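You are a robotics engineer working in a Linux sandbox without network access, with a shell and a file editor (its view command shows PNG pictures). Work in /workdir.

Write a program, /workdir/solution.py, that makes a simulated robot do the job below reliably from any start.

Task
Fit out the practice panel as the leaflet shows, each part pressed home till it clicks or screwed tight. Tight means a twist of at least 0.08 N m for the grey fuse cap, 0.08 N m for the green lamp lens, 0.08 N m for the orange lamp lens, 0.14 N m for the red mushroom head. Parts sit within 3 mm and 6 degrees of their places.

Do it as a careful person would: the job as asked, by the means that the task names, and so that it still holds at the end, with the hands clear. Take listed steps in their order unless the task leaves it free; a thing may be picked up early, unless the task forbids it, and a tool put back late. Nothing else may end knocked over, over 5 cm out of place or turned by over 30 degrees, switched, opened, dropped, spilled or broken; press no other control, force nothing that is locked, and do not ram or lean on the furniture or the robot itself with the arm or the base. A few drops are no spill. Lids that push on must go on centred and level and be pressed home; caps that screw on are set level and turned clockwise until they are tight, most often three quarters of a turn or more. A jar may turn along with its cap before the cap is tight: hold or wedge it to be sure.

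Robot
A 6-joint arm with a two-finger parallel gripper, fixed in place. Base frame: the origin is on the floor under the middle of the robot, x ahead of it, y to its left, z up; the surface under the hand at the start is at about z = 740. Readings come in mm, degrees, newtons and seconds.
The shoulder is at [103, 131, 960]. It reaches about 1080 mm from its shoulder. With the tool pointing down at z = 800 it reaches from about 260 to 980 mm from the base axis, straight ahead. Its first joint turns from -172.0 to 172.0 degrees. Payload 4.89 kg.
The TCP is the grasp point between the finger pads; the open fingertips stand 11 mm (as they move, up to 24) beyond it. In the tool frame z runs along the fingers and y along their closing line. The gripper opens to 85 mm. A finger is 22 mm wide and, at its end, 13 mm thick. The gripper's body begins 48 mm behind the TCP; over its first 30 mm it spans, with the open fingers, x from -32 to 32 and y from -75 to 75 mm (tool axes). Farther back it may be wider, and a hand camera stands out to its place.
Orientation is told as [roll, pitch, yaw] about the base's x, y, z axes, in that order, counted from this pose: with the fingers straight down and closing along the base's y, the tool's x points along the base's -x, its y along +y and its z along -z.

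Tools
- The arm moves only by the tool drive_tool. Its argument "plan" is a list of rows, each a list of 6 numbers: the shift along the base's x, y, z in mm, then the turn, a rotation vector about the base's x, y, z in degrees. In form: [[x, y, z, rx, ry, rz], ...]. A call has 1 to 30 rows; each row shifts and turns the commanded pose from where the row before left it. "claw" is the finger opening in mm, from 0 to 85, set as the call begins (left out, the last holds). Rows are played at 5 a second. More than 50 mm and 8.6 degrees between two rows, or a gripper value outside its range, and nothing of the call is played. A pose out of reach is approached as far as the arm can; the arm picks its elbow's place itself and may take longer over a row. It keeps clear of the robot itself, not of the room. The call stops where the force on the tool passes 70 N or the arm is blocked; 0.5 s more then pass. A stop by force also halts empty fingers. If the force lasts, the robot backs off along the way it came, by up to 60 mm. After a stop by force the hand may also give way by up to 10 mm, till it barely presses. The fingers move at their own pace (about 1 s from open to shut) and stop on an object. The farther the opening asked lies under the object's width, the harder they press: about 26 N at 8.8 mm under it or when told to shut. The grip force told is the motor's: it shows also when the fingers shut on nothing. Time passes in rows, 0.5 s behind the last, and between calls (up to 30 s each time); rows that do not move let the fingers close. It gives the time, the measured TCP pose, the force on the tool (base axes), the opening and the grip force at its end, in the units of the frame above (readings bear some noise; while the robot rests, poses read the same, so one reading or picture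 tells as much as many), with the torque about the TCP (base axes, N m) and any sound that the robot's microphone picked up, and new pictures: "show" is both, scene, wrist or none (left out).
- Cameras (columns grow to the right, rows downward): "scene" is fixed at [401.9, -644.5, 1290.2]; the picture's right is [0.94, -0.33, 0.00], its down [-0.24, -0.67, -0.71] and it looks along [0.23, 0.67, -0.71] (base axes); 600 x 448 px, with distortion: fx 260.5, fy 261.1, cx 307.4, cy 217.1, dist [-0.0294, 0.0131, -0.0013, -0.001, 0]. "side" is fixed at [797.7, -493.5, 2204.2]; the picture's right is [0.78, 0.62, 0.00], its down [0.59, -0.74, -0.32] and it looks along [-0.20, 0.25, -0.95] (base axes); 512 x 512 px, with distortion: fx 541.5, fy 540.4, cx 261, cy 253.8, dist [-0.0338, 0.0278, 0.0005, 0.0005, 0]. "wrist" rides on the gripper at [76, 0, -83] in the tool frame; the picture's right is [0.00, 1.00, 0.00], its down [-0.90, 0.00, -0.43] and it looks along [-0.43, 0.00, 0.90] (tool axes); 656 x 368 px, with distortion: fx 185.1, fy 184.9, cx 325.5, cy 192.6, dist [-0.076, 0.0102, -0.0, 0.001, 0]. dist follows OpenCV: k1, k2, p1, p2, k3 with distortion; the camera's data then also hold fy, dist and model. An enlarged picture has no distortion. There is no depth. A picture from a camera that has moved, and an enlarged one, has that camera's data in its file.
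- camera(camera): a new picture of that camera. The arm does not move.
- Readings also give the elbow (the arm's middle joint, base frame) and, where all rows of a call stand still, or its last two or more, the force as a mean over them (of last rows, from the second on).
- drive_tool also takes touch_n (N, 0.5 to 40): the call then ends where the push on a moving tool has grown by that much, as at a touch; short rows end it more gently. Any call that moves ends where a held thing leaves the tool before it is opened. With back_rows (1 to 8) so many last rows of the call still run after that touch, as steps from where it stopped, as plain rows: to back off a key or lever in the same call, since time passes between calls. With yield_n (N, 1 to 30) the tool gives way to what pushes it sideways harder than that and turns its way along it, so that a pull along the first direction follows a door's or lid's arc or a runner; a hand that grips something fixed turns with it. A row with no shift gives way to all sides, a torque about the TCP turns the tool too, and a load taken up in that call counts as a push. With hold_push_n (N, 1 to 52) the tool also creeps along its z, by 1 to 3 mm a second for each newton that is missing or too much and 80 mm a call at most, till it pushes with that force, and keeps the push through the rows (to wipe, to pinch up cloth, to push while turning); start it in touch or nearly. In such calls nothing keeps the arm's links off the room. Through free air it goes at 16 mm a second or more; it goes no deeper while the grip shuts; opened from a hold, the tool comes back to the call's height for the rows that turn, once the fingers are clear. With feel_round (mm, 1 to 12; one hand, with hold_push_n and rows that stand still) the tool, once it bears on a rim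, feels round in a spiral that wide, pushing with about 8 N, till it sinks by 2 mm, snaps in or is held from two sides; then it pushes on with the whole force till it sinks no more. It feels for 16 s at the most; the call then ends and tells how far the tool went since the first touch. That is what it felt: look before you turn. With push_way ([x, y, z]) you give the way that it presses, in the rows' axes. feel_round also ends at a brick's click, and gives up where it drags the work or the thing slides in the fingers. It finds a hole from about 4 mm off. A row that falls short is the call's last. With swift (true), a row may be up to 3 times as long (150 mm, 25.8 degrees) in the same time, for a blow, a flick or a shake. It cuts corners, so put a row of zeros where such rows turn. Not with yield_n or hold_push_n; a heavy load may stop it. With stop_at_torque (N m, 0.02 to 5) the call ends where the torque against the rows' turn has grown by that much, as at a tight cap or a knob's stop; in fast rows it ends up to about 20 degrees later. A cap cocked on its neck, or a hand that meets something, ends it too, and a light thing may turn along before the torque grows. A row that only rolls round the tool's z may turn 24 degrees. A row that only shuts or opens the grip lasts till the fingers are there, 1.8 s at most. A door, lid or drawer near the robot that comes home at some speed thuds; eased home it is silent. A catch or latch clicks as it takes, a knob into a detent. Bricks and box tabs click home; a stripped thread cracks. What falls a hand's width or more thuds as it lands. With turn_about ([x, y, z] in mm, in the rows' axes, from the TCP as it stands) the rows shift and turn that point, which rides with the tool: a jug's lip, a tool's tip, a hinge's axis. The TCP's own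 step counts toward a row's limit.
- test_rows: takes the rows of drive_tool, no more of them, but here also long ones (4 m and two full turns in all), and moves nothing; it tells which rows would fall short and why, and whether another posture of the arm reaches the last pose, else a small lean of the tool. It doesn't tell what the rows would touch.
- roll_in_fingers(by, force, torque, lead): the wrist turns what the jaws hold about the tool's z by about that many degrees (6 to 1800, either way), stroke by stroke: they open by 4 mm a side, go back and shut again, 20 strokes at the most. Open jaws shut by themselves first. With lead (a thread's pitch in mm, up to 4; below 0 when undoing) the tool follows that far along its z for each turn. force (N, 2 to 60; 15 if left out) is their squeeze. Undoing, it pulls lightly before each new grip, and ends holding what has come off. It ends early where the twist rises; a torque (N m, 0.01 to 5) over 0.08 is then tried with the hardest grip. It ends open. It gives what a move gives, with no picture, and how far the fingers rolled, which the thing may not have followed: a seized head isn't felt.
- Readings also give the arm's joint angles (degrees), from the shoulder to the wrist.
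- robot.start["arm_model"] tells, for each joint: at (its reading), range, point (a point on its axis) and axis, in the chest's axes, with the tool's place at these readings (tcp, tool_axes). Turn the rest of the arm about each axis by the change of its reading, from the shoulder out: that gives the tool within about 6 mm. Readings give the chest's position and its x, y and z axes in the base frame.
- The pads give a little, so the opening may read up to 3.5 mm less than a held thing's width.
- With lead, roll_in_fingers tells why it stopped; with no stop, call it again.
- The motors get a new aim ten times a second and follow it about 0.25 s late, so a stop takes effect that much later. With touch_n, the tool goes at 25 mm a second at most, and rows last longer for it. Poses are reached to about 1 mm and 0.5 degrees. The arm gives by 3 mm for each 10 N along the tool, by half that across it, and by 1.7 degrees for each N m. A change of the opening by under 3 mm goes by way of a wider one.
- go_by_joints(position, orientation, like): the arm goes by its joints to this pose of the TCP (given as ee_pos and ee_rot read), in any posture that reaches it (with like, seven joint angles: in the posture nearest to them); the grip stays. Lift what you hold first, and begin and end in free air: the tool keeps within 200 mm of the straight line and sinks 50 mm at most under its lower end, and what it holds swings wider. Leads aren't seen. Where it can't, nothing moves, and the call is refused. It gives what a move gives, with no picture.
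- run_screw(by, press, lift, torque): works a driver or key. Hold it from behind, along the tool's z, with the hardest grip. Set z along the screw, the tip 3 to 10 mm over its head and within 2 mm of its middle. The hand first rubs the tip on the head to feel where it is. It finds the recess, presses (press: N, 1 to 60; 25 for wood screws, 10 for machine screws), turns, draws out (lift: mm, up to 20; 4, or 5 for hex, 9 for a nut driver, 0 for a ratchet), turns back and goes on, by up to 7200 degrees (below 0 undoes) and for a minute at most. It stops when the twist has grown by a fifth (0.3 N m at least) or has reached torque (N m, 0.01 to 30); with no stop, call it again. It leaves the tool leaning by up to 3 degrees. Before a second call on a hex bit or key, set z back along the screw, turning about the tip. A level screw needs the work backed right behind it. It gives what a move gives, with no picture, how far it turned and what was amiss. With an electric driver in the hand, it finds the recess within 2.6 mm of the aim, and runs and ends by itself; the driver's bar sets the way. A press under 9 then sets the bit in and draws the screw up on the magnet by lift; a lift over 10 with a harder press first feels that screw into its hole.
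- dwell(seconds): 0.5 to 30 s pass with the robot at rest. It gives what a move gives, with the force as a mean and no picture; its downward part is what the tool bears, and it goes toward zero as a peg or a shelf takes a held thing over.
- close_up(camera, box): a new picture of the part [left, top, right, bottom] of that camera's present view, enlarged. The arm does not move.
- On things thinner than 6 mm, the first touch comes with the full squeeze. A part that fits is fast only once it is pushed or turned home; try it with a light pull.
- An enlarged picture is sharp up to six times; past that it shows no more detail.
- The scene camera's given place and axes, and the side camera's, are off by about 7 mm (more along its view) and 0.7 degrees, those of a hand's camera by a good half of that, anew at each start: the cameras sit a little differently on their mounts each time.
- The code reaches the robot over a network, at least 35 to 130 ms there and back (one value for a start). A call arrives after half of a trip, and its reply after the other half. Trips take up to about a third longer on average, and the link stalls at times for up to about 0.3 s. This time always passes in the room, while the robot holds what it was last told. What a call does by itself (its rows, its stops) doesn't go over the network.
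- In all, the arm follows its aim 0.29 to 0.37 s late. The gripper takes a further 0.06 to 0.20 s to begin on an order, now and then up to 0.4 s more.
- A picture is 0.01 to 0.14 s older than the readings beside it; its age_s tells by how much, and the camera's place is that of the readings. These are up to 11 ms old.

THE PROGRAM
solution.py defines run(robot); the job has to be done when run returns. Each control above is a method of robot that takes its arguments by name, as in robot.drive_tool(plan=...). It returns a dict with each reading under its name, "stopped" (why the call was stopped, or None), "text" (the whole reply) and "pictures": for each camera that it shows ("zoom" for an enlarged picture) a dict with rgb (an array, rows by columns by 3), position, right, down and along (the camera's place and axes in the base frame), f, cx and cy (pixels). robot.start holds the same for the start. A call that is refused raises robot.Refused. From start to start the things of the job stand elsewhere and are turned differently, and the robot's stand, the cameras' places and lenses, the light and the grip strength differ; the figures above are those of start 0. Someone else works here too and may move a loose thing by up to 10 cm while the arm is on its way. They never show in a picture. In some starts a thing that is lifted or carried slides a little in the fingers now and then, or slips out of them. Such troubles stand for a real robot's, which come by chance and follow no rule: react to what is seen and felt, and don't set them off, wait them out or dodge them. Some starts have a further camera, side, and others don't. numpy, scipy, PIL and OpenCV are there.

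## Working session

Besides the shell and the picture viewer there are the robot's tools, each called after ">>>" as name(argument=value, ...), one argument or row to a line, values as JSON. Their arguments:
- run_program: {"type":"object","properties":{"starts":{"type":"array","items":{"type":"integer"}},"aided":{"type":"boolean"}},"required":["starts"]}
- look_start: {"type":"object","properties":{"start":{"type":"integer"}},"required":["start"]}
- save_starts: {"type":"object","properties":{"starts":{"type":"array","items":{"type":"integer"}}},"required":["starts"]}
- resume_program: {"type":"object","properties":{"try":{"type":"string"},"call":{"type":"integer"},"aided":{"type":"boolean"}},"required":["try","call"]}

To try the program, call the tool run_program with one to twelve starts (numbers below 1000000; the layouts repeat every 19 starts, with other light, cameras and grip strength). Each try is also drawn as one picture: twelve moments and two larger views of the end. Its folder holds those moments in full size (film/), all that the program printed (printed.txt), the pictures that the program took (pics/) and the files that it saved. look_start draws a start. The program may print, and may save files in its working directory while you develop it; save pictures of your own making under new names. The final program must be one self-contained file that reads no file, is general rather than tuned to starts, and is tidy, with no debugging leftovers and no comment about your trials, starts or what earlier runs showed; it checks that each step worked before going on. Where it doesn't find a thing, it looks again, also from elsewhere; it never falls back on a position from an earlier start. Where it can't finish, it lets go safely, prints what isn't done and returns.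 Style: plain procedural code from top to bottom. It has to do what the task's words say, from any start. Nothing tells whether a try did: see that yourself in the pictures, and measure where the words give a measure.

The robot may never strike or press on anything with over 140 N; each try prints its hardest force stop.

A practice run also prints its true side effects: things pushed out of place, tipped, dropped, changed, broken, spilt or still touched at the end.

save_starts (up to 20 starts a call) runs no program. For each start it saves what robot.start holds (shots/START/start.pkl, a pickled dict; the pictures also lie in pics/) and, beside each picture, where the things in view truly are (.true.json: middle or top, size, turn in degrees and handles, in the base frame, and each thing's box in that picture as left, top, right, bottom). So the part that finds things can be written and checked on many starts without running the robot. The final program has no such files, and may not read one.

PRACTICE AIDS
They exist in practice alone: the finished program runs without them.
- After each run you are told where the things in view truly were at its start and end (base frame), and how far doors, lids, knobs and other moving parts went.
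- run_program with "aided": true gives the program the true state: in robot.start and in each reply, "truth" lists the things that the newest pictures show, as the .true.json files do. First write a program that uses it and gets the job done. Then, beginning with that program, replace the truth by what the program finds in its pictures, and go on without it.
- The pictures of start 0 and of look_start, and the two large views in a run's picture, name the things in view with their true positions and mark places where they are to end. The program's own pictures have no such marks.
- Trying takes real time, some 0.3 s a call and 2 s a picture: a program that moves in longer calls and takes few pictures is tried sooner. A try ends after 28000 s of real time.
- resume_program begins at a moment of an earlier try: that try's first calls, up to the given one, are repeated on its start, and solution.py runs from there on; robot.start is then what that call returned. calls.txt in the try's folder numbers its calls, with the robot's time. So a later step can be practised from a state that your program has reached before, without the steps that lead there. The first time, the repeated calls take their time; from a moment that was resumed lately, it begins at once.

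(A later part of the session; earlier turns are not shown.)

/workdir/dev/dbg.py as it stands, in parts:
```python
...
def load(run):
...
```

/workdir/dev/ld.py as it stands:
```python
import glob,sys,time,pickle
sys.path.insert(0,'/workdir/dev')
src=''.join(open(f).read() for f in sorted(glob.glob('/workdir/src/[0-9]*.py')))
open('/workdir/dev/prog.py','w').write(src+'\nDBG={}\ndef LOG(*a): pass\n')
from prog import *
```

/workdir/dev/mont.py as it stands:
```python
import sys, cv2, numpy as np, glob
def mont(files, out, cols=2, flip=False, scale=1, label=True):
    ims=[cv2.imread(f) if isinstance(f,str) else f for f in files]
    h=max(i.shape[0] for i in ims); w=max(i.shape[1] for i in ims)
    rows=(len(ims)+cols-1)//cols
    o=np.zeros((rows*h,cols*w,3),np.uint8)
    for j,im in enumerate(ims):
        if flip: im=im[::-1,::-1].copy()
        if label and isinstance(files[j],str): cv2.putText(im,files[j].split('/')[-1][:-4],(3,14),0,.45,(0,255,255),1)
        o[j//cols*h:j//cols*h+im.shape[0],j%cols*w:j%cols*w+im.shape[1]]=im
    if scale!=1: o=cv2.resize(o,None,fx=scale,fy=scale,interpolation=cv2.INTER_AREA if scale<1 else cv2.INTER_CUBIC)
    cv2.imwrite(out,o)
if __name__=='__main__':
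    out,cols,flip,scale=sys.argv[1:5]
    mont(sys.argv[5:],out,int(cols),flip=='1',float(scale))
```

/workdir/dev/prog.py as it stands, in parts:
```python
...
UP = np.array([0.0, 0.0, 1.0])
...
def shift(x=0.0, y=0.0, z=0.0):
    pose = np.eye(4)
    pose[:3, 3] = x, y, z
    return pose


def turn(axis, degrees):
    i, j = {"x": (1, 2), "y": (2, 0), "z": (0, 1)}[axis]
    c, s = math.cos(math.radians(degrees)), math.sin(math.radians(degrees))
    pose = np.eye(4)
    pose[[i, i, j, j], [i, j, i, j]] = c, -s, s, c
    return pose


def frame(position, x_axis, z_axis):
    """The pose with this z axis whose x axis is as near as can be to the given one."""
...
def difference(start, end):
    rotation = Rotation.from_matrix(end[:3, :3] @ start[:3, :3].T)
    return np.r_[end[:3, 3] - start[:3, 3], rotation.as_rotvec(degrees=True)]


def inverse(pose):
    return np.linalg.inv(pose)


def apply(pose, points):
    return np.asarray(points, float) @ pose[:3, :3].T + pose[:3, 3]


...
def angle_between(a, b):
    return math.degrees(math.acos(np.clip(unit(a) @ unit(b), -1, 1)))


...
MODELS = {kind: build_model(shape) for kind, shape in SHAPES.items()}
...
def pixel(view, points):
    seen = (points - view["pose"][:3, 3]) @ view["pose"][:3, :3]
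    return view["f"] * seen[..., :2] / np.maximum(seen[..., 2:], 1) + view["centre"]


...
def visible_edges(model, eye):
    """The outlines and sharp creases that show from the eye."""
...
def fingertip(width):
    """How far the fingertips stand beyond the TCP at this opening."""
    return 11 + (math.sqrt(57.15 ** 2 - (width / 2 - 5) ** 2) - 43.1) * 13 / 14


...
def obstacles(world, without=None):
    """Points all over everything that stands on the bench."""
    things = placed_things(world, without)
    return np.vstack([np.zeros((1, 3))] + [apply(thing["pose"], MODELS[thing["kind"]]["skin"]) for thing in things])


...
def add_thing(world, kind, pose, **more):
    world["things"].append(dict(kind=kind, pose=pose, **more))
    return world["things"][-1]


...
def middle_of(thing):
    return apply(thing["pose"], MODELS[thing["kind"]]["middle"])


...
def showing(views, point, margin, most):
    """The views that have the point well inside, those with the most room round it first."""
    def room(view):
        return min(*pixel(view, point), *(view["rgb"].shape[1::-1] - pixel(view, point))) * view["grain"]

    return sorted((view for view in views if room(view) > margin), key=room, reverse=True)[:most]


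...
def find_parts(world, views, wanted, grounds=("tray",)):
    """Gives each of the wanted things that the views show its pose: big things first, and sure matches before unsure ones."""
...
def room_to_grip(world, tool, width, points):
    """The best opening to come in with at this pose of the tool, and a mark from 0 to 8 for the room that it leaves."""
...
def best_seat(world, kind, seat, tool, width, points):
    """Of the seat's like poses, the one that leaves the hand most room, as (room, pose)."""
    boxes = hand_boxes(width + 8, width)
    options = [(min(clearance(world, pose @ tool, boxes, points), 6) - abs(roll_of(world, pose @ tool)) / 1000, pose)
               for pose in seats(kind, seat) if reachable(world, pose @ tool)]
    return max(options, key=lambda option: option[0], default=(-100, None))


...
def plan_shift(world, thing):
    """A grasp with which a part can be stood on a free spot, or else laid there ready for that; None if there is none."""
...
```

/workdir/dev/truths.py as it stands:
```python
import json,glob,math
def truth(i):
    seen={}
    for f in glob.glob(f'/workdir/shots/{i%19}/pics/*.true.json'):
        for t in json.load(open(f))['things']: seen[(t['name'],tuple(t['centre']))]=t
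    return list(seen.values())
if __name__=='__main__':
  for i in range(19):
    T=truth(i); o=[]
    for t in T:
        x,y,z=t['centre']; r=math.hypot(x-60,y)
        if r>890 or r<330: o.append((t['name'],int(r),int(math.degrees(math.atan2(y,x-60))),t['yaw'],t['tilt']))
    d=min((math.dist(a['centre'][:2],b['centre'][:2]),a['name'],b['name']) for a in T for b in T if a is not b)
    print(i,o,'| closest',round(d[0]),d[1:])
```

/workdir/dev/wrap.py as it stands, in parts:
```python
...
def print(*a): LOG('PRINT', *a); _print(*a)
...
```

>>> run_program(
  starts=[0,3],
)

```text
start 0: the program ran to its end; ended at 1164 s after 498 calls; force stops 0; side effects: none; picture: runs/012_start0/film.png
truly, at the start (base frame, mm): white fuse middle [669.0, 47.0, 759.0], turned 164.0 degrees; white fuse middle [683.0, -182.0, 759.0], turned 109.0 degrees; black power module middle [581.0, 355.0, 769.0], turned 150.0 degrees; white processor module middle [675.0, 184.0, 769.0], turned -73.0 degrees; blue input module middle [506.0, 310.0, 772.0], turned -128.0 degrees; red output module middle [417.0, 342.0, 772.0], turned 3.0 degrees; green terminal block middle [363.0, -145.0, 752.0], turned -46.0 degrees; orange terminal block middle [695.0, -88.0, 752.0], turned -116.0 degrees; clear relay middle [834.0, -314.0, 760.0], turned 1.0 degrees; clear relay middle [665.0, -446.0, 760.0], turned 77.0 degrees; clear relay middle [420.0, -388.0, 760.0], turned 81.0 degrees; grey fuse cap middle [394.0, -237.0, 754.0], turned -31.0 degrees; grey fuse cap middle [461.0, -515.0, 754.0], turned -72.0 degrees; green lamp lens middle [500.0, -383.0, 751.0], turned -98.0 degrees; orange lamp lens middle [355.0, -67.0, 751.0], turned -99.0 degrees; red mushroom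 head middle [399.0, -327.0, 754.0], turned -75.0 degrees
truly, at the end (base frame, mm): white fuse middle [448.0, 190.0, 789.0], turned -166.0 degrees; white fuse middle [448.0, 125.0, 789.0], turned 139.0 degrees; black power module middle [528.0, 195.0, 799.0], turned -90.0 degrees; white processor module middle [528.0, 145.0, 799.0], turned -90.0 degrees; blue input module middle [528.0, 95.0, 802.0], turned -90.0 degrees; red output module middle [528.0, 45.0, 802.0], turned -90.0 degrees; green terminal block middle [520.0, 95.0, 838.0], turned -90.0 degrees; orange terminal block middle [520.0, 45.0, 838.0], turned 90.0 degrees; clear relay middle [533.0, -70.0, 806.0], turned -90.0 degrees; clear relay middle [533.0, -120.0, 806.0], turned 90.0 degrees; clear relay middle [533.0, -20.0, 806.0], turned 90.0 degrees; grey fuse cap middle [448.0, 190.0, 799.0], turned 125.0 degrees; grey fuse cap middle [448.0, 125.0, 799.0], turned 73.0 degrees; green lamp lens middle [448.0, 45.0, 790.0], turned -13.0 degrees; orange lamp lens middle [448.0, -25.0, 790.0], turned -31.0 degrees; red mushroom head middle [448.0, -115.0, 804.0], turned 34.0 degrees
processor module: it is no longer where it was
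Not done: duct cover
real 1485 cpu 160 pics 104

start 3: the program ran to its end; ended at 970 s after 394 calls; force stops 0; side effects: none; picture: runs/012_start3/film.png
truly, at the start (base frame, mm): white fuse middle [898.0, 251.0, 759.0], turned -172.0 degrees; white fuse middle [758.0, 349.0, 765.0], turned -6.0 degrees; black power module middle [79.0, 718.0, 769.0], turned 164.0 degrees; white processor module middle [551.0, 654.0, 769.0], turned 6.0 degrees; blue input module middle [291.0, 702.0, 772.0], turned -114.0 degrees; red output module middle [190.0, 761.0, 772.0], turned 151.0 degrees; green terminal block middle [612.0, 208.0, 752.0], turned -169.0 degrees; orange terminal block middle [837.0, 393.0, 748.0], turned -120.0 degrees; clear relay middle [655.0, 263.0, 760.0], turned -122.0 degrees; clear relay middle [708.0, 230.0, 760.0], turned -61.0 degrees; clear relay middle [799.0, 91.0, 760.0], turned 72.0 degrees; grey fuse cap middle [769.0, 167.0, 754.0], turned 96.0 degrees; grey fuse cap middle [936.0, 303.0, 754.0], turned 70.0 degrees; green lamp lens middle [713.0, 480.0, 751.0], turned 20.0 degrees; orange lamp lens middle [630.0, 129.0, 751.0], turned 120.0 degrees; red mushroom head middle [517.0, 240.0, 754.0], turned 66.0 degrees
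truly, at the end (base frame, mm): white fuse middle [898.0, 251.0, 759.0], turned -172.0 degrees; white fuse middle [758.0, 349.0, 765.0], turned -6.0 degrees; black power module middle [377.0, 582.0, 799.0], turned -45.0 degrees; white processor module middle [412.0, 547.0, 799.0], turned -45.0 degrees; blue input module middle [448.0, 511.0, 802.0], turned -45.0 degrees; red output module middle [483.0, 476.0, 802.0], turned -45.0 degrees; green terminal block middle [442.0, 506.0, 838.0], turned 135.0 degrees; orange terminal block middle [477.0, 470.0, 838.0], turned 135.0 degrees; clear relay middle [533.0, 434.0, 806.0], turned 135.0 degrees; clear relay middle [568.0, 398.0, 806.0], turned -45.0 degrees; clear relay middle [604.0, 363.0, 806.0], turned -45.0 degrees; grey fuse cap middle [769.0, 167.0, 754.0], turned 96.0 degrees; grey fuse cap middle [936.0, 303.0, 754.0], turned 70.0 degrees; green lamp lens middle [426.0, 419.0, 790.0], turned 91.0 degrees; orange lamp lens middle [476.0, 370.0, 790.0], turned -123.0 degrees; red mushroom head middle [540.0, 306.0, 804.0], turned 121.0 degrees
fuse: the hand can't get hold of it
fuse: the hand can't get hold of it
Not done: duct cover, fuse, fuse, fuse cap, fuse cap
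real 1239 cpu 150 pics 85
```

```bash
cd /workdir; cut -c1-230 runs/012_start0/log.txt
```

```text
25s c16 p8 cal [0.81 0.72 0.74 0.56 0.49 0.79] [513.05 29.81 741.23 0.00 0.00 -0.12] [-0.59 4.87 -12.46 -0.26 0.04 -0.06]
25s c16 p8 leaflet [242.08 3.94 12.64 0.00 0.00 -6.46]
101s c52 p26 found [[tray 0.65] [power mod 0.69] [processor 0.75] [input mod 0.73] [output mo 0.70] [green ter 0.72] [orange te 0.75] [relay 0.76] [relay 0.72] [relay 0.71] [duct cove 0.75] [fuse 0.73] [fuse 0.70] [fuse cap 0.77] 
101s c52 p26 grasp power module [580.98 354.41 741.23] False 56 68.00 0.00
137s c54 p27 hover 0.73 [-0.36 0.09 0.00 0.00 0.00 -0.57]
148s c60 p27 gripped 56.00 25.70 [-2.00 -0.80 2.20] [-0.42 0.41 1.01 0.43 -0.25 -0.10]
150s c62 p28 lifted 27 0.55 [0.24 -1.15 -0.76] 56.00
155s c64 p29 over seat 28 0.56 [1.19 -1.17 0.13] 56.00
161s c69 p29   ! drive_tool None snap [528.30 194.00 821.30] [-0.60 -0.80 21.50] 56.00
165s c69 p29 push {'yield_n': 2} -0.50 [-0.08 -0.22 -0.00 0.10 0.22] snap [-0.60 -0.80 21.50] None
169s c72 p30 seated 29 0.76 -0.20
169s c72 p30 grasp processor module [675.59 184.92 741.23] False 56 68.00 0.00
175s c74 p31 hover 0.00 [0.43 -0.20 0.00 0.00 0.00 -4.60]
175s c74 p31 PRINT processor module: it is no longer where it was
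184s c81 p34 refound [665.31 104.03 741.23 0.00 0.00 21.66]
184s c81 p34 grasp processor module [665.31 104.03 741.23] False 56 68.00 0.00
189s c83 p35 hover 0.68 [-0.28 0.07 0.00 0.00 0.00 -0.10]
200s c89 p35 gripped 56.30 25.40 [-0.30 0.10 -0.20] [0.17 -0.81 0.71 -0.35 0.08 -0.06]
202s c91 p36 lifted 35 0.60 [0.67 -1.57 -0.94] 56.30
204s c93 p37 over seat 36 0.58 [0.27 -0.78 -0.58] 56.30
211s c98 p37   ! drive_tool None snap [528.10 144.00 829.10] [2.00 0.60 22.40] 56.30
215s c98 p37 push {'yield_n': 2} -0.40 [-0.18 0.03 0.10 -0.00 0.12] snap [2.00 0.60 22.40] None
219s c101 p38 seated 37 0.58 -1.32
219s c101 p38 grasp input module [506.54 309.63 741.23] False 56 68.00 0.00
224s c103 p39 hover 0.76 [-0.20 -0.12 0.00 0.00 0.00 -0.08]
236s c109 p39 gripped 56.10 25.20 [0.60 0.10 0.20] [-0.24 -0.11 -0.29 -0.12 -0.16 0.05]
237s c111 p40 lifted 39 0.49 [-0.52 0.36 -0.41] 56.10
240s c113 p41 over seat 40 0.57 [1.15 -0.83 0.25] 56.10
248s c118 p41   ! drive_tool None snap [528.00 94.40 820.50] [0.10 2.10 24.70] 56.10
251s c118 p41 push {'yield_n': 2} 0.00 [-0.18 -0.15 0.20 -0.20 0.02] snap [0.10 2.10 24.70] None
255s c121 p42 seated 41 0.80 0.28
255s c121 p42 grasp output module [416.72 342.14 741.23] False 56 68.00 0.00
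259s c123 p43 hover 0.77 [-0.35 -0.08 0.00 0.00 0.00 -0.06]
270s c129 p43 gripped 55.90 25.80 [-1.50 -0.30 -0.50] [0.43 0.04 0.11 0.03 -0.50 0.22]
271s c131 p44 lifted 43 0.53 [0.19 -1.46 -0.93] 55.90
276s c133 p45 over seat 44 0.57 [0.62 -1.03 -0.33] 55.90
283s c138 p45   ! drive_tool None snap [528.00 45.00 820.80] [-1.20 -0.90 25.20] 55.90
287s c138 p45 push {'yield_n': 2} -0.10 [-0.08 0.64 -0.00 -0.20 0.02] snap [-1.20 -0.90 25.20] None
290s c141 p46 seated 45 0.58 -1.30
290s c141 p46 grasp green terminal block [362.85 -145.61 741.23] True 30 42.00 10.00
295s c143 p47 hover 0.81 [-0.27 0.36 0.00 0.00 0.00 -1.20]
305s c149 p47 gripped 29.90 25.80 [-0.40 0.30 0.60] [-1.13 -0.03 -0.49 0.07 -0.07 -0.15]
307s c151 p48 lifted 47 0.68 [0.57 -0.80 -0.00] 29.90
312s c153 p49 over spot 48 0.70 [0.65 -1.00 -0.10] 29.90
314s c155 p49   ! drive_tool stopped in row 9: the force on the tool changed by as much as was asked; the commanded pose now lies on the ro None [600.90 350.60 767.70] [0.90 0.70 0.70] 29.90
316s c155 p49 down [0.90 0.70 0.70] [-0.28 0.39 -0.10 0.10 0.02 0.08]
319s c157 p49 grasp green terminal block [600.00 350.00 741.23] False 30 42.00 0.00
321s c159 p50 hover 0.82 [-0.49 -0.26 0.00 0.00 0.00 -0.04]
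330s c165 p50 gripped 29.90 25.70 [0.40 -0.10 0.50] [-0.31 -1.04 -0.46 -0.23 0.16 -0.36]
332s c167 p51 lifted 50 0.74 [0.70 -0.54 -0.41] 29.90
336s c169 p52 over seat 51 0.71 [0.91 -0.99 -0.54] 29.90
342s c174 p52   ! drive_tool None snap [520.00 95.40 861.90] [-0.40 -1.50 14.50] 29.90
345s c174 p52 push {'yield_n': 2} -0.10 [-0.18 0.12 -0.10 0.10 0.12] snap [-0.40 -1.50 14.50] None
349s c177 p53 seated 52 0.71 -0.25
349s c177 p53 grasp orange terminal block [695.22 -88.37 741.23] False 19.60 31.60 0.00
355s c179 p54 hover 0.82 [-0.44 -0.60 0.00 0.00 0.00 -0.53]
364s c185 p54 gripped 19.40 26.10 [0.10 0.00 0.40] [0.02 -0.63 -0.09 -0.22 -0.22 -0.20]
366s c187 p55 lifted 54 0.71 [0.30 -0.55 -0.35] 19.40
372s c189 p56 over seat 55 0.75 [0.60 -1.20 -0.51] 19.40
378s c194 p56   ! drive_tool None snap [519.80 45.80 862.90] [-0.40 -0.60 13.40] 19.40
381s c194 p56 push {'yield_n': 2} -0.10 [-0.28 0.44 0.10 -0.00 -0.08] snap [-0.40 -0.60 13.40] None
384s c197 p57 seated 56 0.63 -0.72
384s c197 p57 grasp relay [420.80 -388.28 741.23] False 28 40.00 0.00
388s c199 p58 hover 0.59 [-0.51 0.27 0.00 0.00 0.00 0.83]
398s c205 p58 gripped 28.00 25.90 [0.20 0.70 0.20] [-0.39 0.60 0.28 0.05 0.30 -0.04]
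400s c207 p59 lifted 58 0.56 [-0.00 0.59 0.41] 28.00
403s c209 p60 over seat 59 0.61 [0.10 -0.06 -0.49] 28.00
410s c214 p60   ! drive_tool None snap [533.30 -19.30 827.10] [-0.60 0.80 25.00] 28.00
412s c214 p60 push {'yield_n': 2} 0.20 [0.35 0.39 0.10 -0.10 0.12] snap [-0.60 0.80 25.00] None
416s c217 p61 seated 60 0.65 -0.77
416s c217 p61 grasp relay [833.68 -313.03 741.23] False 28 40.00 0.00
421s c219 p62 hover 0.75 [0.24 -0.95 0.00 0.00 0.00 1.34]
431s c225 p62 gripped 27.80 25.90 [0.40 0.30 0.30] [-0.02 -0.92 -0.62 -0.11 0.20 0.26]
432s c227 p63 lifted 62 0.60 [0.49 -1.44 -1.15] 27.80
437s c229 p64 over seat 63 0.53 [-0.74 2.98 3.57] 27.80
443s c234 p64   ! drive_tool None snap [533.50 -69.60 826.60] [0.30 0.10 24.10] 27.80
446s c234 p64 push {'yield_n': 2} 0.60 [0.66 0.58 0.00 0.10 0.42] snap [0.30 0.10 24.10] None
449s c237 p65 seated 64 0.65 -0.42
449s c237 p65 grasp relay [664.97 -445.87 741.23] False 28 40.00 0.00
453s c239 p66 hover 0.59 [-0.23 0.49 0.00 0.00 0.00 1.03]
463s c245 p66 gripped 28.20 25.60 [-0.50 0.40 0.60] [-0.14 -0.61 -0.42 0.24 -0.26 -0.01]
464s c247 p67 lifted 66 0.57 [0.38 -0.01 -0.16] 28.20
468s c249 p68 over seat 67 0.61 [0.60 -0.51 -0.48] 28.20
474s c254 p68   ! drive_tool None snap [533.60 -120.80 826.70] [-0.30 1.50 25.50] 28.20
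477s c254 p68 push {'yield_n': 2} 0.50 [0.86 0.06 -0.00 -0.20 0.12] snap [-0.30 1.50 25.50] None
480s c257 p69 seated 68 0.65 -0.02
480s c257 p69 grasp duct cover [764.52 359.34 741.23] False 31 43.00 0.00
488s c259 p70 hover 0.86 [0.32 0.11 0.00 0.00 0.00 0.03]
497s c265 p70 gripped 30.70 25.70 [0.00 -1.10 0.70] [0.17 -0.14 0.03 0.01 -0.20 0.37]
499s c267 p71 lifted 70 0.69 [2.30 0.22 0.01] 30.70
506s c269 p72 over seat 71 0.51 [0.06 -2.93 -3.59] 30.70
516s c274 p72 push {'yield_n': 2} 7.20 [0.73 0.61 0.10 0.20 -0.08] None [0.70 0.10 9.50] None
520s c278 p72   ! drive_tool stopped in row 12: it sank and bears again, or is held from two sides; the commanded pose is now the measured  None [595.90 -55.70 817.20] [-1.00 1.60 0.40] 30.70
525s c278 p72 push {'feel_round': 2.5} 0.80 [-1.97 -0.49 0.10 0.10 0.22] None [-1.00 1.60 0.40] stopped in row 12: it sank and bears again, or is held from two sides; the commanded pose is now the measured one
532s c283 p72   ! drive_tool None snap [597.70 -55.80 823.30] [-7.60 1.60 27.20] 0.00
536s c283 p72 press -1.48 snap [-7.60 1.60 27.20] None
537s c285 p73 seated 72 0.12 -0.15
537s c285 p73 grasp fuse [668.98 47.04 741.23] False 9.80 21.80 0.00
542s c287 p74 hover 0.74 [-0.52 -0.61 0.00 0.00 0.00 -21.72]
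551s c293 p74 gripped 10.40 25.90 [-0.40 0.50 0.70] [0.04 -0.44 0.52 -0.15 -0.17 -0.00]
553s c295 p75 lifted 74 0.61 [-1.91 4.18 1.00] 10.40
557s c297 p76 over seat 75 0.69 [0.61 -0.55 -0.25] 10.40
567s c302 p76 push {'yield_n': 2} -0.20 [-0.32 -0.39 -0.10 -0.03 -0.28] None [-1.20 1.00 3.50] None
570s c305 p77 seated 76 0.80 -0.98
570s c305 p77 grasp fuse [684.00 -181.76 741.23] False 9.80 21.80 0.00
574s c307 p78 hover 0.74 [-0.64 -0.68 0.00 0.00 0.00 15.32]
584s c313 p78 gripped 10.10 25.50 [0.10 0.70 -0.10] [0.15 -0.67 -0.48 0.05 0.09 0.10]
586s c315 p79 lifted 78 0.64 [0.58 -0.37 -0.41] 10.10
590s c317 p80 over seat 79 0.65 [-0.89 3.45 2.04] 10.10
600s c322 p80 push {'yield_n': 2} 0.10 [0.40 -0.05 0.30 0.10 -0.18] None [-1.80 0.20 8.30] None
604s c325 p81 seated 80 0.77 0.37
604s c325 p81 grasp fuse cap [395.08 -235.96 741.28] False 25.80 37.80 0.00
607s c327 p82 hover 0.81 [-0.81 -0.74 0.00 0.00 0.00 -4.55]
617s c333 p82 gripped 26.30 25.70 [-0.30 0.20 0.30] [-0.77 0.01 -0.82 0.00 0.00 0.00]
618s c335 p83 lifted 82 0.59 [1.56 -1.89 -0.57] 26.30
624s c337 p84 over seat 83 0.60 [1.58 -1.98 -0.70] 26.30
635s c342 p84 push {'yield_n': 2} 0.45 [-0.56 0.04 -0.01 -0.20 -0.23] None [-1.60 -0.10 2.60] None
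643s c343 p84 roll 149.78 150.00 2 70.51 [-0.37 0.35 37.07] 39.20 None None
654s c345 p84 roll 150.28 150.00 2 69.90 [-0.37 0.05 36.37] 39.20 None None
665s c347 p84 roll 150.23 150.00 2 70.18 [-0.57 0.55 35.97] 39.20 None None
676s c349 p84 roll 149.96 150.00 2 70.06 [-0.57 0.65 35.37] 39.20 None None
678s c351 p84   ! roll_in_fingers the twist at the wrist rose to the torque asked for None [447.90 189.90 820.80] [0.00 0.20 -0.80] 39.10
695s c351 p84 roll 150.01 103.00 3 -20.58 [-0.47 -0.05 34.57] 39.10 None the twist at the wrist rose to the torque asked for
696s c353 p85 seated 84 0.74 -1.16
696s c353 p85 grasp fuse cap [461.70 -514.74 741.28] False 25.80 37.80 0.00
701s c355 p86 hover 0.80 [-0.81 -0.17 0.00 0.00 0.00 -4.10]
711s c361 p86 gripped 25.20 26.00 [-0.60 -0.30 -0.20] [-0.19 -0.79 -0.52 0.05 -0.09 0.00]
712s c363 p87 lifted 86 0.60 [0.86 -1.84 -1.10] 25.20
719s c365 p88 over seat 87 0.63 [0.23 -0.59 -1.05] 25.20
729s c370 p88 push {'yield_n': 2} 0.45 [-0.26 -0.02 0.33 0.14 0.11] None [-1.00 -0.10 3.60] None
738s c371 p88 roll 150.24 150.00 2 69.85 [-0.14 -0.55 36.77] 38.60 None None
749s c373 p88 roll 149.98 150.00 2 70.13 [-0.44 0.05 35.97] 38.30 None None
760s c375 p88 roll 150.12 150.00 2 70.13 [-0.34 0.05 35.57] 38.70 None None
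771s c377 p88 roll 149.74 150.00 2 70.14 [-0.04 0.25 35.07] 38.50 None None
773s c379 p88   ! roll_in_fingers the twist at the wrist rose to the torque asked for None [447.90 125.20 821.80] [-0.40 0.20 0.70] 38.80
789s c379 p88 roll 149.96 103.00 3 -21.78 [-0.34 0.25 35.57] 38.80 None the twist at the wrist rose to the torque asked for
790s c381 p89 seated 88 0.71 -0.84
790s c381 p89 grasp mushroom head [399.04 -326.39 741.28] False 39.80 51.80 0.00
795s c383 p90 hover 0.90 [-0.87 -0.46 0.00 0.00 0.00 -0.28]
804s c389 p90 gripped 39.70 25.30 [0.30 -0.10 0.10] [-0.37 -0.25 0.51 0.17 0.10 -0.30]
806s c391 p91 lifted 90 0.72 [-1.29 1.02 -1.13] 39.70
810s c393 p92 over seat 91 0.69 [-1.45 1.25 -1.21] 39.70
819s c398 p92 push {'yield_n': 2} 0.55 [0.02 -0.07 0.14 -0.00 0.25] None [2.10 0.00 5.70] None
828s c399 p92 roll 150.20 150.00 2 69.98 [-0.55 0.65 36.97] 58.60 None None
839s c401 p92 roll 150.05 150.00 2 69.65 [0.15 -0.75 36.07] 58.60 None None
850s c403 p92 roll 149.69 150.00 2 70.30 [0.35 -0.35 35.27] 58.60 None None
862s c405 p92 roll 149.89 150.00 2 70.31 [0.25 0.25 35.27] 58.60 None None
873s c407 p92 roll 150.02 150.00 2 69.69 [0.05 -0.05 34.87] 58.60 None None
884s c409 p92 roll 150.20 150.00 2 70.27 [0.75 1.75 33.97] 58.70 None None
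894s c411 p92 roll 150.08 150.00 2 69.51 [-0.05 -1.25 34.17] 58.30 None None
897s c413 p92   ! roll_in_fingers the twist at the wrist rose to the torque asked for None [447.00 -115.00 824.40] [0.70 0.10 -0.10] 58.30
910s c413 p92 roll 150.37 19.00 2 -56.14 [-0.75 0.05 33.17] 58.30 None the twist at the wrist rose to the torque asked for
912s c415 p93 seated 92 0.83 0.29
912s c415 p93 grasp orange lens [355.01 -66.74 741.28] True 30 42.00 10.00
918s c417 p94 hover 0.68 [0.42 -0.15 0.00 0.00 0.00 -9.74]
927s c423 p94 gripped 29.60 25.50 [0.60 0.20 0.40] [1.03 -0.02 -0.03 0.10 0.50 0.18]
929s c425 p95 lifted 94 0.67 [0.01 0.65 0.22] 29.60
934s c427 p96 over spot 95 0.65 [-0.11 1.32 2.77] 29.60
935s c429 p96   ! drive_tool stopped in row 10: the force on the tool changed by as much as was asked; the commanded pose now lies on the r None [706.20 301.60 766.50] [0.50 0.00 -0.50] 29.60
938s c429 p96 down [0.50 0.00 -0.50] [-0.35 -0.78 -0.20 0.31 0.01 0.15]
941s c431 p96 grasp orange lens [700.00 300.00 741.28] False 30 42.00 0.00
942s c433 p97 hover 0.74 [-0.92 -1.24 0.00 0.00 0.00 8.54]
952s c439 p97 gripped 30.00 25.70 [0.20 0.20 -0.60] [0.32 0.44 -0.71 -0.26 -0.17 -0.00]
953s c441 p98 lifted 97 0.64 [-0.74 1.40 1.20] 30.00
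958s c443 p99 over seat 98 0.60 [-0.19 0.49 1.01] 30.00
967s c447 p99 push {'yield_n': 2} 0.05 [0.13 -0.10 -0.11 0.19 -0.17] None [-0.80 0.90 6.80] None
975s c448 p99 roll 149.72 150.00 2 69.82 [-0.04 -0.35 29.67] 44.70 None None
986s c450 p99 roll 150.07 150.00 2 70.02 [0.06 0.75 29.47] 44.70 None None
997s c452 p99 roll 150.08 150.00 2 70.12 [-0.14 0.45 28.67] 44.70 None None
1008s c454 p99 roll 150.06 150.00 2 69.93 [0.06 -0.25 28.47] 44.70 None None
1010s c456 p99   ! roll_in_fingers the twist at the wrist rose to the torque asked for None [448.70 -25.10 807.90] [0.60 0.40 0.80] 44.70
1026s c456 p99 roll 150.00 103.00 3 -17.63 [0.76 -0.05 28.17] 44.70 None the twist at the wrist rose to the torque asked for
1028s c458 p100 seated 99 0.80 -0.12
1028s c458 p100 grasp green lens [500.52 -382.65 741.28] False 30 42.00 0.00
1032s c460 p101 hover 0.81 [-0.76 -0.62 0.00 0.00 0.00 -3.68]
1041s c466 p101 gripped 29.70 25.70 [-0.40 0.90 -0.10] [-0.46 -0.34 -0.21 0.27 0.07 -0.00]
1043s c468 p102 lifted 101 0.66 [0.53 -0.04 2.83] 29.70
1048s c470 p103 over seat 102 0.65 [0.55 -0.60 1.26] 29.70
1058s c475 p103 push {'yield_n': 2} 0.35 [-0.22 0.02 0.21 0.22 0.32] None [-1.00 0.00 6.90] None
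1065s c476 p103 roll 70.34 70.00 2 10.12 [-0.38 0.15 30.87] 44.70 None None
1074s c478 p103 roll 70.54 71.00 2 11.04 [-0.58 0.35 30.77] 44.20 None None
1083s c480 p103 roll 70.40 70.00 2 9.76 [0.12 0.35 30.57] 45.10 None None
1093s c482 p103 roll 70.11 70.00 2 9.61 [0.12 0.25 30.37] 44.70 None None
1102s c484 p103 roll 69.85 70.00 2 10.03 [1.02 -0.25 30.37] 44.50 None None
1111s c486 p103 roll 69.72 70.00 2 10.00 [0.52 -0.15 29.87] 44.90 None None
1120s c488 p103 roll 69.87 70.00 2 10.34 [-0.88 0.15 30.77] 44.90 None None
1129s c490 p103 roll 69.92 70.00 2 9.54 [-0.18 0.05 30.67] 44.40 None None
1139s c492 p103 roll 69.70 70.00 2 10.25 [-0.08 -0.05 30.47] 45.00 None None
1148s c494 p103 roll 69.90 70.00 2 10.01 [-0.08 0.05 29.97] 45.00 None None
1150s c496 p103   ! roll_in_fingers the twist at the wrist rose to the torque asked for None [448.30 44.90 810.00] [-0.80 0.40 -0.10] 44.40
1162s c496 p103 roll 69.71 9.00 2 -48.29 [0.22 -0.05 30.27] 44.40 None the twist at the wrist rose to the torque asked for
1164s c498 p104 seated 103 0.76 -0.33
1164s c498 p104 PRINT Not done: duct cover
```

View /workdir/runs/012_start0/film.png

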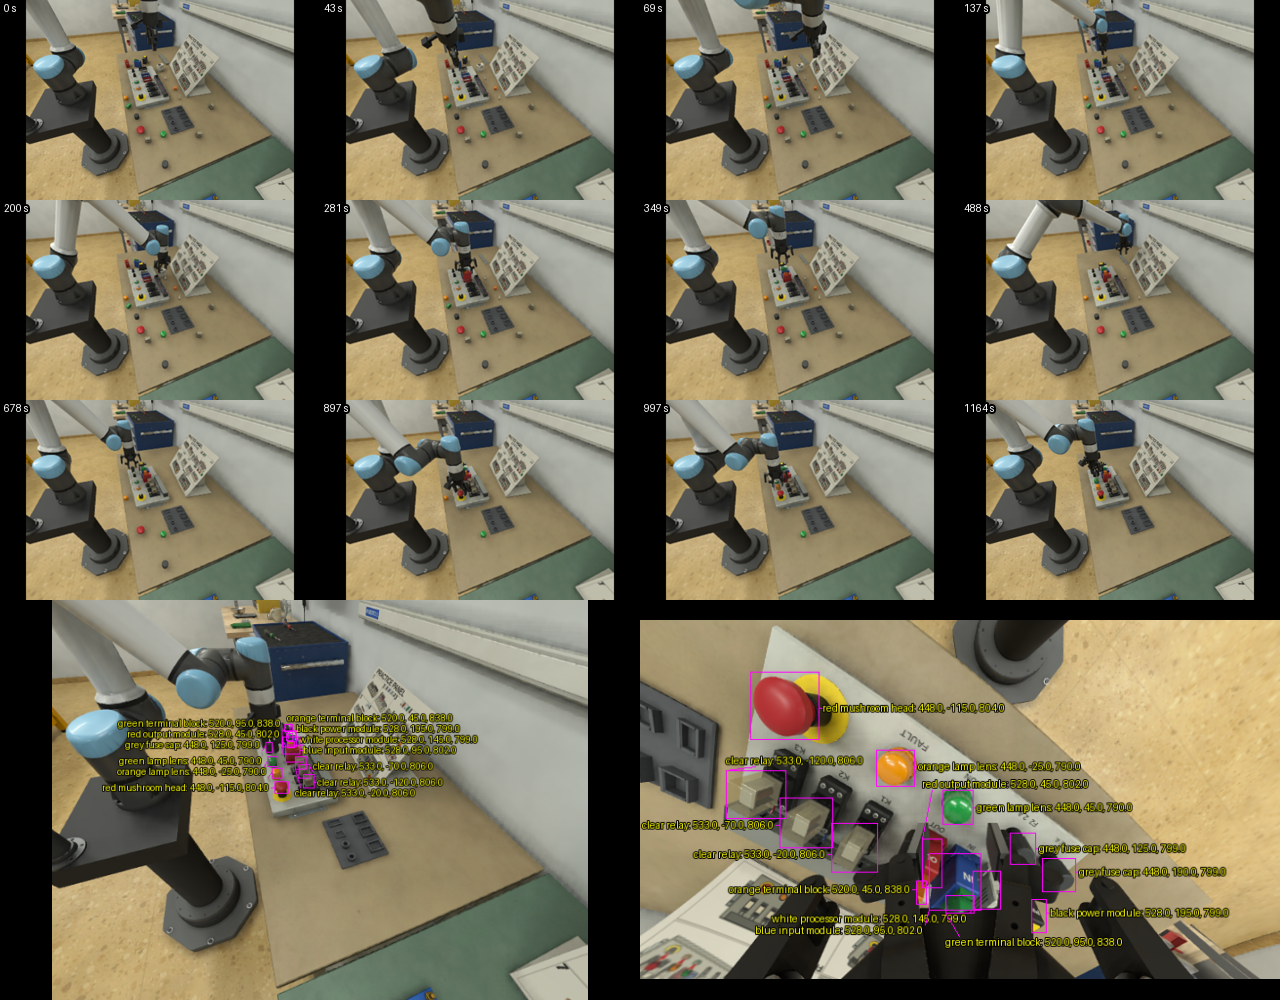

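```bash
cd /workdir; grep -v "  ! \| roll " runs/012_start3/log.txt | cut -c1-170 | sed -n '1,3p;38,200p' | grep -v "lifted\|over s\|gripped"; cat > dev/v.py <<'E'
from dbg import *
# usage: v.py run out cols n1 n2 ...  draws the final things over the views
run,out,cols=sys.argv[1:4]; D=load(run); ims=[]
for a in sys.argv[4:]:
    v=D['views'][int(a.rstrip('p'))]; im=v['rgb'][...,::-1].copy()
    if 'held' in v and not a.endswith('p'):
        k,P=v['held']; E=visible_edges(MODELS[k],apply(inverse(P),v['pose'][:3,3]))
        for u in pixel(v,apply(P,E[:,:3])): cv2.circle(im,tuple(np.int32(u.round()).tolist()),1,(255,0,255),-1)
    cv2.putText(im,a,(3,14),0,.5,(0,255,255),1); ims.append(im)
mont(ims,out,int(cols))
E
python3 dev/v.py 012_start0 /tmp/a.png 2 69 70 71 72 27 74
```

```text
35s c18 p9 cal [0.80 0.68 0.71 0.76 0.63 0.55 0.73] [483.01 454.57 740.20 0.00 0.00 45.07] [0.80 0.92 8.64 -0.27 0.16 -0.12]
35s c18 p9 leaflet [264.52 -63.51 -5.25 0.00 0.00 2.16]
122s c55 p27 found [[tray 0.69] [power mod 0.64] [processor 0.74] [input mod 0.71] [output mo 0.75] [green ter 0.68] [orange te 0.67] [relay 0.66] [relay 0.63] [relay 0.6
341s c155 p47 seated 46 0.76 -0.38
341s c155 p47 grasp orange terminal block [827.73 384.20 748.70] True 19.60 31.60 0.00
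346s c157 p48 hover 0.81 [0.52 0.17 0.00 0.00 0.00 1.24]
369s c169 p50 down [-1.00 0.40 0.40] [-0.12 0.44 6.40 0.30 0.05 0.10]
372s c171 p50 grasp orange terminal block [197.86 637.11 748.70] True 19.60 31.60 50.00
376s c173 p51 hover 0.82 [-0.00 -0.71 0.00 0.00 0.00 0.14]
398s c185 p53 down [0.00 -0.40 1.50] [-0.68 -2.57 1.27 0.17 0.18 0.09]
402s c187 p53 grasp orange terminal block [200.00 625.00 740.20] False 19.60 31.60 0.00
404s c189 p54 hover 0.80 [-0.70 -2.18 0.00 0.00 0.00 0.09]
432s c204 p56 push {'yield_n': 2} -0.10 [-0.14 -0.02 0.21 0.07 -0.07] snap [-0.20 1.10 14.90] None
435s c207 p57 seated 56 0.82 -0.12
435s c207 p57 grasp relay [655.27 263.22 740.20] False 28 40.00 0.00
440s c209 p58 hover 0.76 [-0.90 -0.58 0.00 0.00 0.00 2.24]
468s c224 p60 push {'yield_n': 2} 0.30 [-0.19 0.43 0.21 -0.07 0.03] snap [0.50 -0.10 23.30] None
472s c227 p61 seated 60 0.56 -0.03
472s c227 p61 grasp relay [707.04 229.64 740.20] False 28 40.00 0.00
475s c229 p62 hover 0.58 [1.40 0.71 0.00 0.00 0.00 1.59]
497s c242 p64 push {'yield_n': 2} 0.50 [-0.27 0.33 -0.07 -0.21 0.23] snap [1.60 0.70 14.40] None
501s c245 p65 seated 64 0.73 -0.29
501s c245 p65 grasp relay [798.86 92.02 740.20] False 28 40.00 0.00
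506s c247 p66 hover 0.72 [0.10 -0.64 0.00 0.00 0.00 2.34]
533s c262 p68 push {'yield_n': 2} 0.40 [0.32 0.25 0.00 0.00 -0.17] snap [-2.00 0.60 24.60] None
537s c265 p69 seated 68 0.62 0.26
537s c265 p69 grasp duct cover [294.66 848.46 740.20] False 31 43.00 0.00
543s c267 p70 hover 0.85 [-1.59 0.66 0.00 0.00 0.00 0.09]
570s c280 p72 push {'yield_n': 2} 8.00 [0.06 0.10 -0.14 0.42 0.33] None [-0.30 1.20 9.10] None
583s c285 p72 push {'feel_round': 2.5} 0.70 [-0.54 -2.20 0.28 0.28 0.23] None [-0.20 -0.50 1.00] stopped in row 12: it sank and bears again, or is held from two sides; th
595s c290 p72 press -0.35 snap [-7.50 -3.80 27.10] None
596s c292 p73 seated 72 0.10 0.76
596s c292 p73 PRINT fuse: the hand can't get hold of it
596s c292 p73 PRINT fuse: the hand can't get hold of it
596s c292 p73 grasp mushroom head [517.63 240.20 740.25] False 39.80 51.80 0.00
604s c294 p74 hover 0.91 [-1.13 -0.64 0.00 0.00 0.00 -1.01]
630s c309 p76 push {'yield_n': 2} 0.25 [-0.22 -0.36 0.30 0.05 -0.32] None [-1.10 0.50 5.50] None
728s c326 p77 seated 76 0.69 -0.33
728s c326 p77 grasp orange lens [630.83 128.74 740.25] False 30 42.00 0.00
732s c328 p78 hover 0.77 [-1.08 0.15 0.00 0.00 0.00 5.63]
761s c343 p80 push {'yield_n': 2} 0.15 [-0.15 0.03 0.00 0.00 0.01] None [-1.70 -0.30 5.50] None
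826s c354 p81 seated 80 0.73 0.01
826s c354 p81 grasp green lens [714.27 479.71 740.25] False 30 42.00 0.00
830s c356 p82 hover 0.81 [-1.32 -0.05 0.00 0.00 0.00 7.74]
857s c371 p84 push {'yield_n': 2} -0.15 [-0.03 -0.11 0.02 -0.20 -0.01] None [-1.30 0.30 5.50] None
970s c394 p85 seated 84 0.74 -0.26
970s c394 p85 PRINT Not done: duct cover, fuse, fuse, fuse cap, fuse cap
```

View /tmp/a.png

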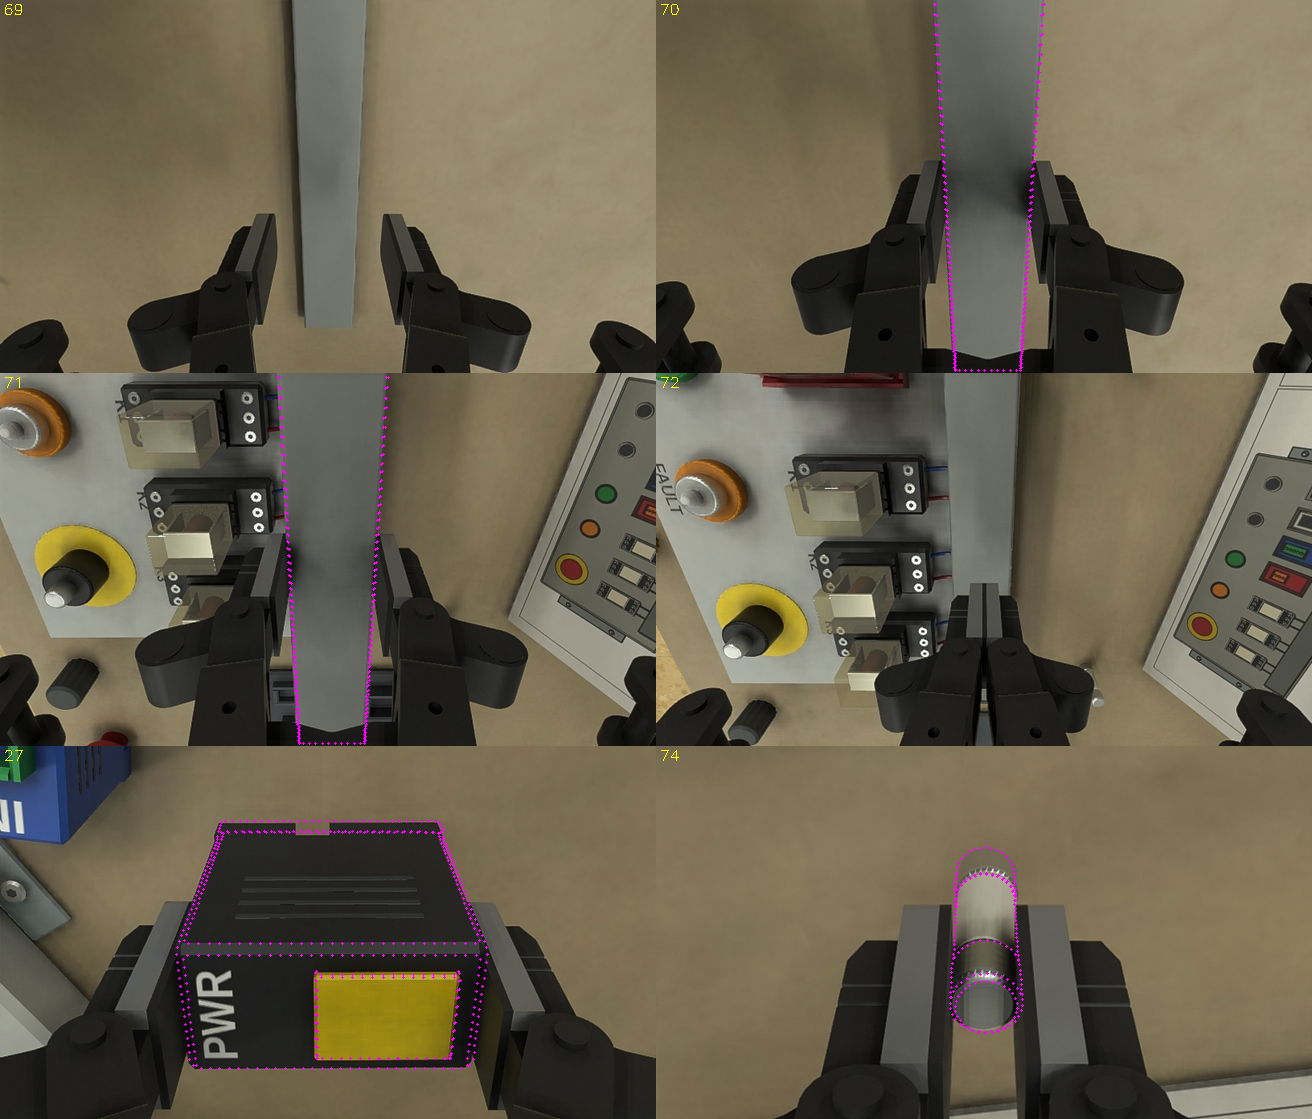

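```bash
cd /workdir; ls runs/012_start0/pics | head -4; cat runs/012_start0/pics/$(ls runs/012_start0/pics | grep json | sed -n 4p); echo; cat > dev/t8.py <<'E'
from t5 import *
import json
D=load('012_start0'); w=D['world']; J=sorted(glob.glob('runs/012_start0/pics/*zoom.json'))
m0=None
for v,f in list(zip(D['views'],J))[:12]:
    j=json.load(open(f)); P=frame(np.array(j['position']),np.array(j['right']),np.array(j['along'])); m=inverse(v['hand'])@P
    if m0 is None: m0=m
    print(difference(m0,m), angle_between(v['pose'][:3,2],-UP))
D=load('012_start3'); w=D['world']
for th in w['things']:
    if th['kind']=='fuse':
        pts=obstacles(w,th); print(th['pose'][:3,3],th['fitted'])
        seat=w['panel']['pose']@shift(-65,160,30); tool=shift(z=25+fingertip(9.8))@turn('y',180)
        print(room_to_grip(w,th['pose']@tool,9.8,pts),best_seat(w,'fuse',seat,tool,9.8,pts)[0],plan_shift(w,th))
E
python3 dev/t8.py
```

```text
000_scene.json
000_scene.png
000_side.json
000_side.png
{"position": [449.8, -21.5, 1292.2], "right": [0.0472, 0.9989, 0.0029], "down": [0.8339, -0.041, 0.5505], "along": [0.55, -0.0235, -0.8348], "f": 281.3, "cx": 320.9, "cy": 306.5, "age_s": 0.033}
[0. 0. 0. 0. 0. 0.] 33.40699040683734
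[-0.01  0.08 -0.43 -0.01 -0.02 -0.04] 50.86622287571151
[ 0.15  0.14  0.16  0.05 -0.03  0.02] 25.866848095687935
[-1.51 -1.1  -0.07  0.01  0.03 -0.02] 6.634518071568641
[-0.05 -0.19  0.52 -0.03  0.02 -0.01] 6.266233497878907
[-0.84  1.44 -0.52  0.02 -0.02  0.01] 35.02061847421786
[-2.08  1.08  0.46  0.11  0.03  0.02] 26.16001456092255
[-0.76  1.3   0.36  0.06 -0.02 -0.02] 19.201923400621784
[-0.02 -0.07  0.16  0.05 -0.02 -0.01] 41.6757127749788
[ 0.02 -0.03  0.02  0.06  0.03 -0.05] 41.53575429321885
[ 0.07  0.07 -0.24 -0.03 -0.06 -0.01] 41.675712774978805
[-0.07 -0.09  0.08 -0.   -0.01 -0.04] 41.39559051142129
[758.76 349.61 746.2 ] False
(21.8, 8.0) 3.3450750829854194 {'tool': array([[-1.  ,  0.  ,  0.  , -0.  ],
       [ 0.  ,  1.  ,  0.  ,  0.  ],
       [-0.  ,  0.  , -1.  , 40.05],
       [ 0.  ,  0.  ,  0.  ,  1.  ]]), 'width': 9.8, 'opening': 21.8, 'rest': array([[1., 0., 0., 0.],
       [0., 1., 0., 0.],
       [0., 0., 1., 0.],
       [0., 0., 0., 1.]])}
[682.94 339.39 745.12] False
(None, 0.0) 3.3450750829854194 None
```

```bash
cd /workdir; grep found runs/012_start3/log.txt | head -1; cat > dev/t8.py <<'E'
from t5 import *
D=load('012_start3'); w=D['world']; ims=[]
th=[t for t in D['first'] if t['kind']=='fuse']
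for t in th: print(t['pose'])
for p in (middle_of(th[1]),np.array([898,251,759.])):
  for v in showing(D['survey'],p,8,3):
    u=pixel(v,p).round().astype(int); im=np.pad(v['rgb'][...,::-1],((60,60),(60,60),(0,0)))[u[1]:u[1]+120,u[0]:u[0]+120]
    ims.append(cv2.resize(im,None,fx=3,fy=3,interpolation=cv2.INTER_CUBIC))
mont(ims,'/tmp/a.png',3)
w['things']=[t for t in D['first'] if t['kind']!='fuse']
M=find_parts(w,D['survey'],[add_thing(w,'fuse',None) for _ in range(2)])
for m in M:
    if m['pose'] is not None: print(round(m['score'],2),middle_of(m))
E
python3 dev/t8.py
```

```text
122s c55 p27 found [[tray 0.69] [power mod 0.64] [processor 0.74] [input mod 0.71] [output mo 0.75] [green ter 0.68] [orange te 0.67] [relay 0.66] [relay 0.63] [relay 0.62] [duct cove 0.84] [fuse 0.70] [fuse 0.69] [fuse cap 0.75] [fuse cap 0.71] [mushroom  0.76] [orange le 0.67] [green len 0.77]]
[[  1.     0.03   0.   758.76]
 [ -0.03   1.     0.   349.61]
 [  0.     0.     1.   746.2 ]
 [  0.     0.     0.     1.  ]]
[[  0.     0.68  -0.73 682.94]
 [  0.    -0.73  -0.68 339.39]
 [ -1.     0.     0.   745.12]
 [  0.     0.     0.     1.  ]]
0.68 [897.05 251.04 759.2 ]
0.3 [-105.26  966.23  759.2 ]
0.13 [  8.28 850.14 745.12]
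0.69 [669.08 326.39 745.12]
0.7 [758.76 349.61 765.2 ]
0.29 [580.6  757.63 745.12]
0.68 [897.06 251.03 759.2 ]
0.28 [672.87 857.23 745.12]
0.21 [739.52 933.46 745.12]
0.31 [613.24 793.71 745.12]
```

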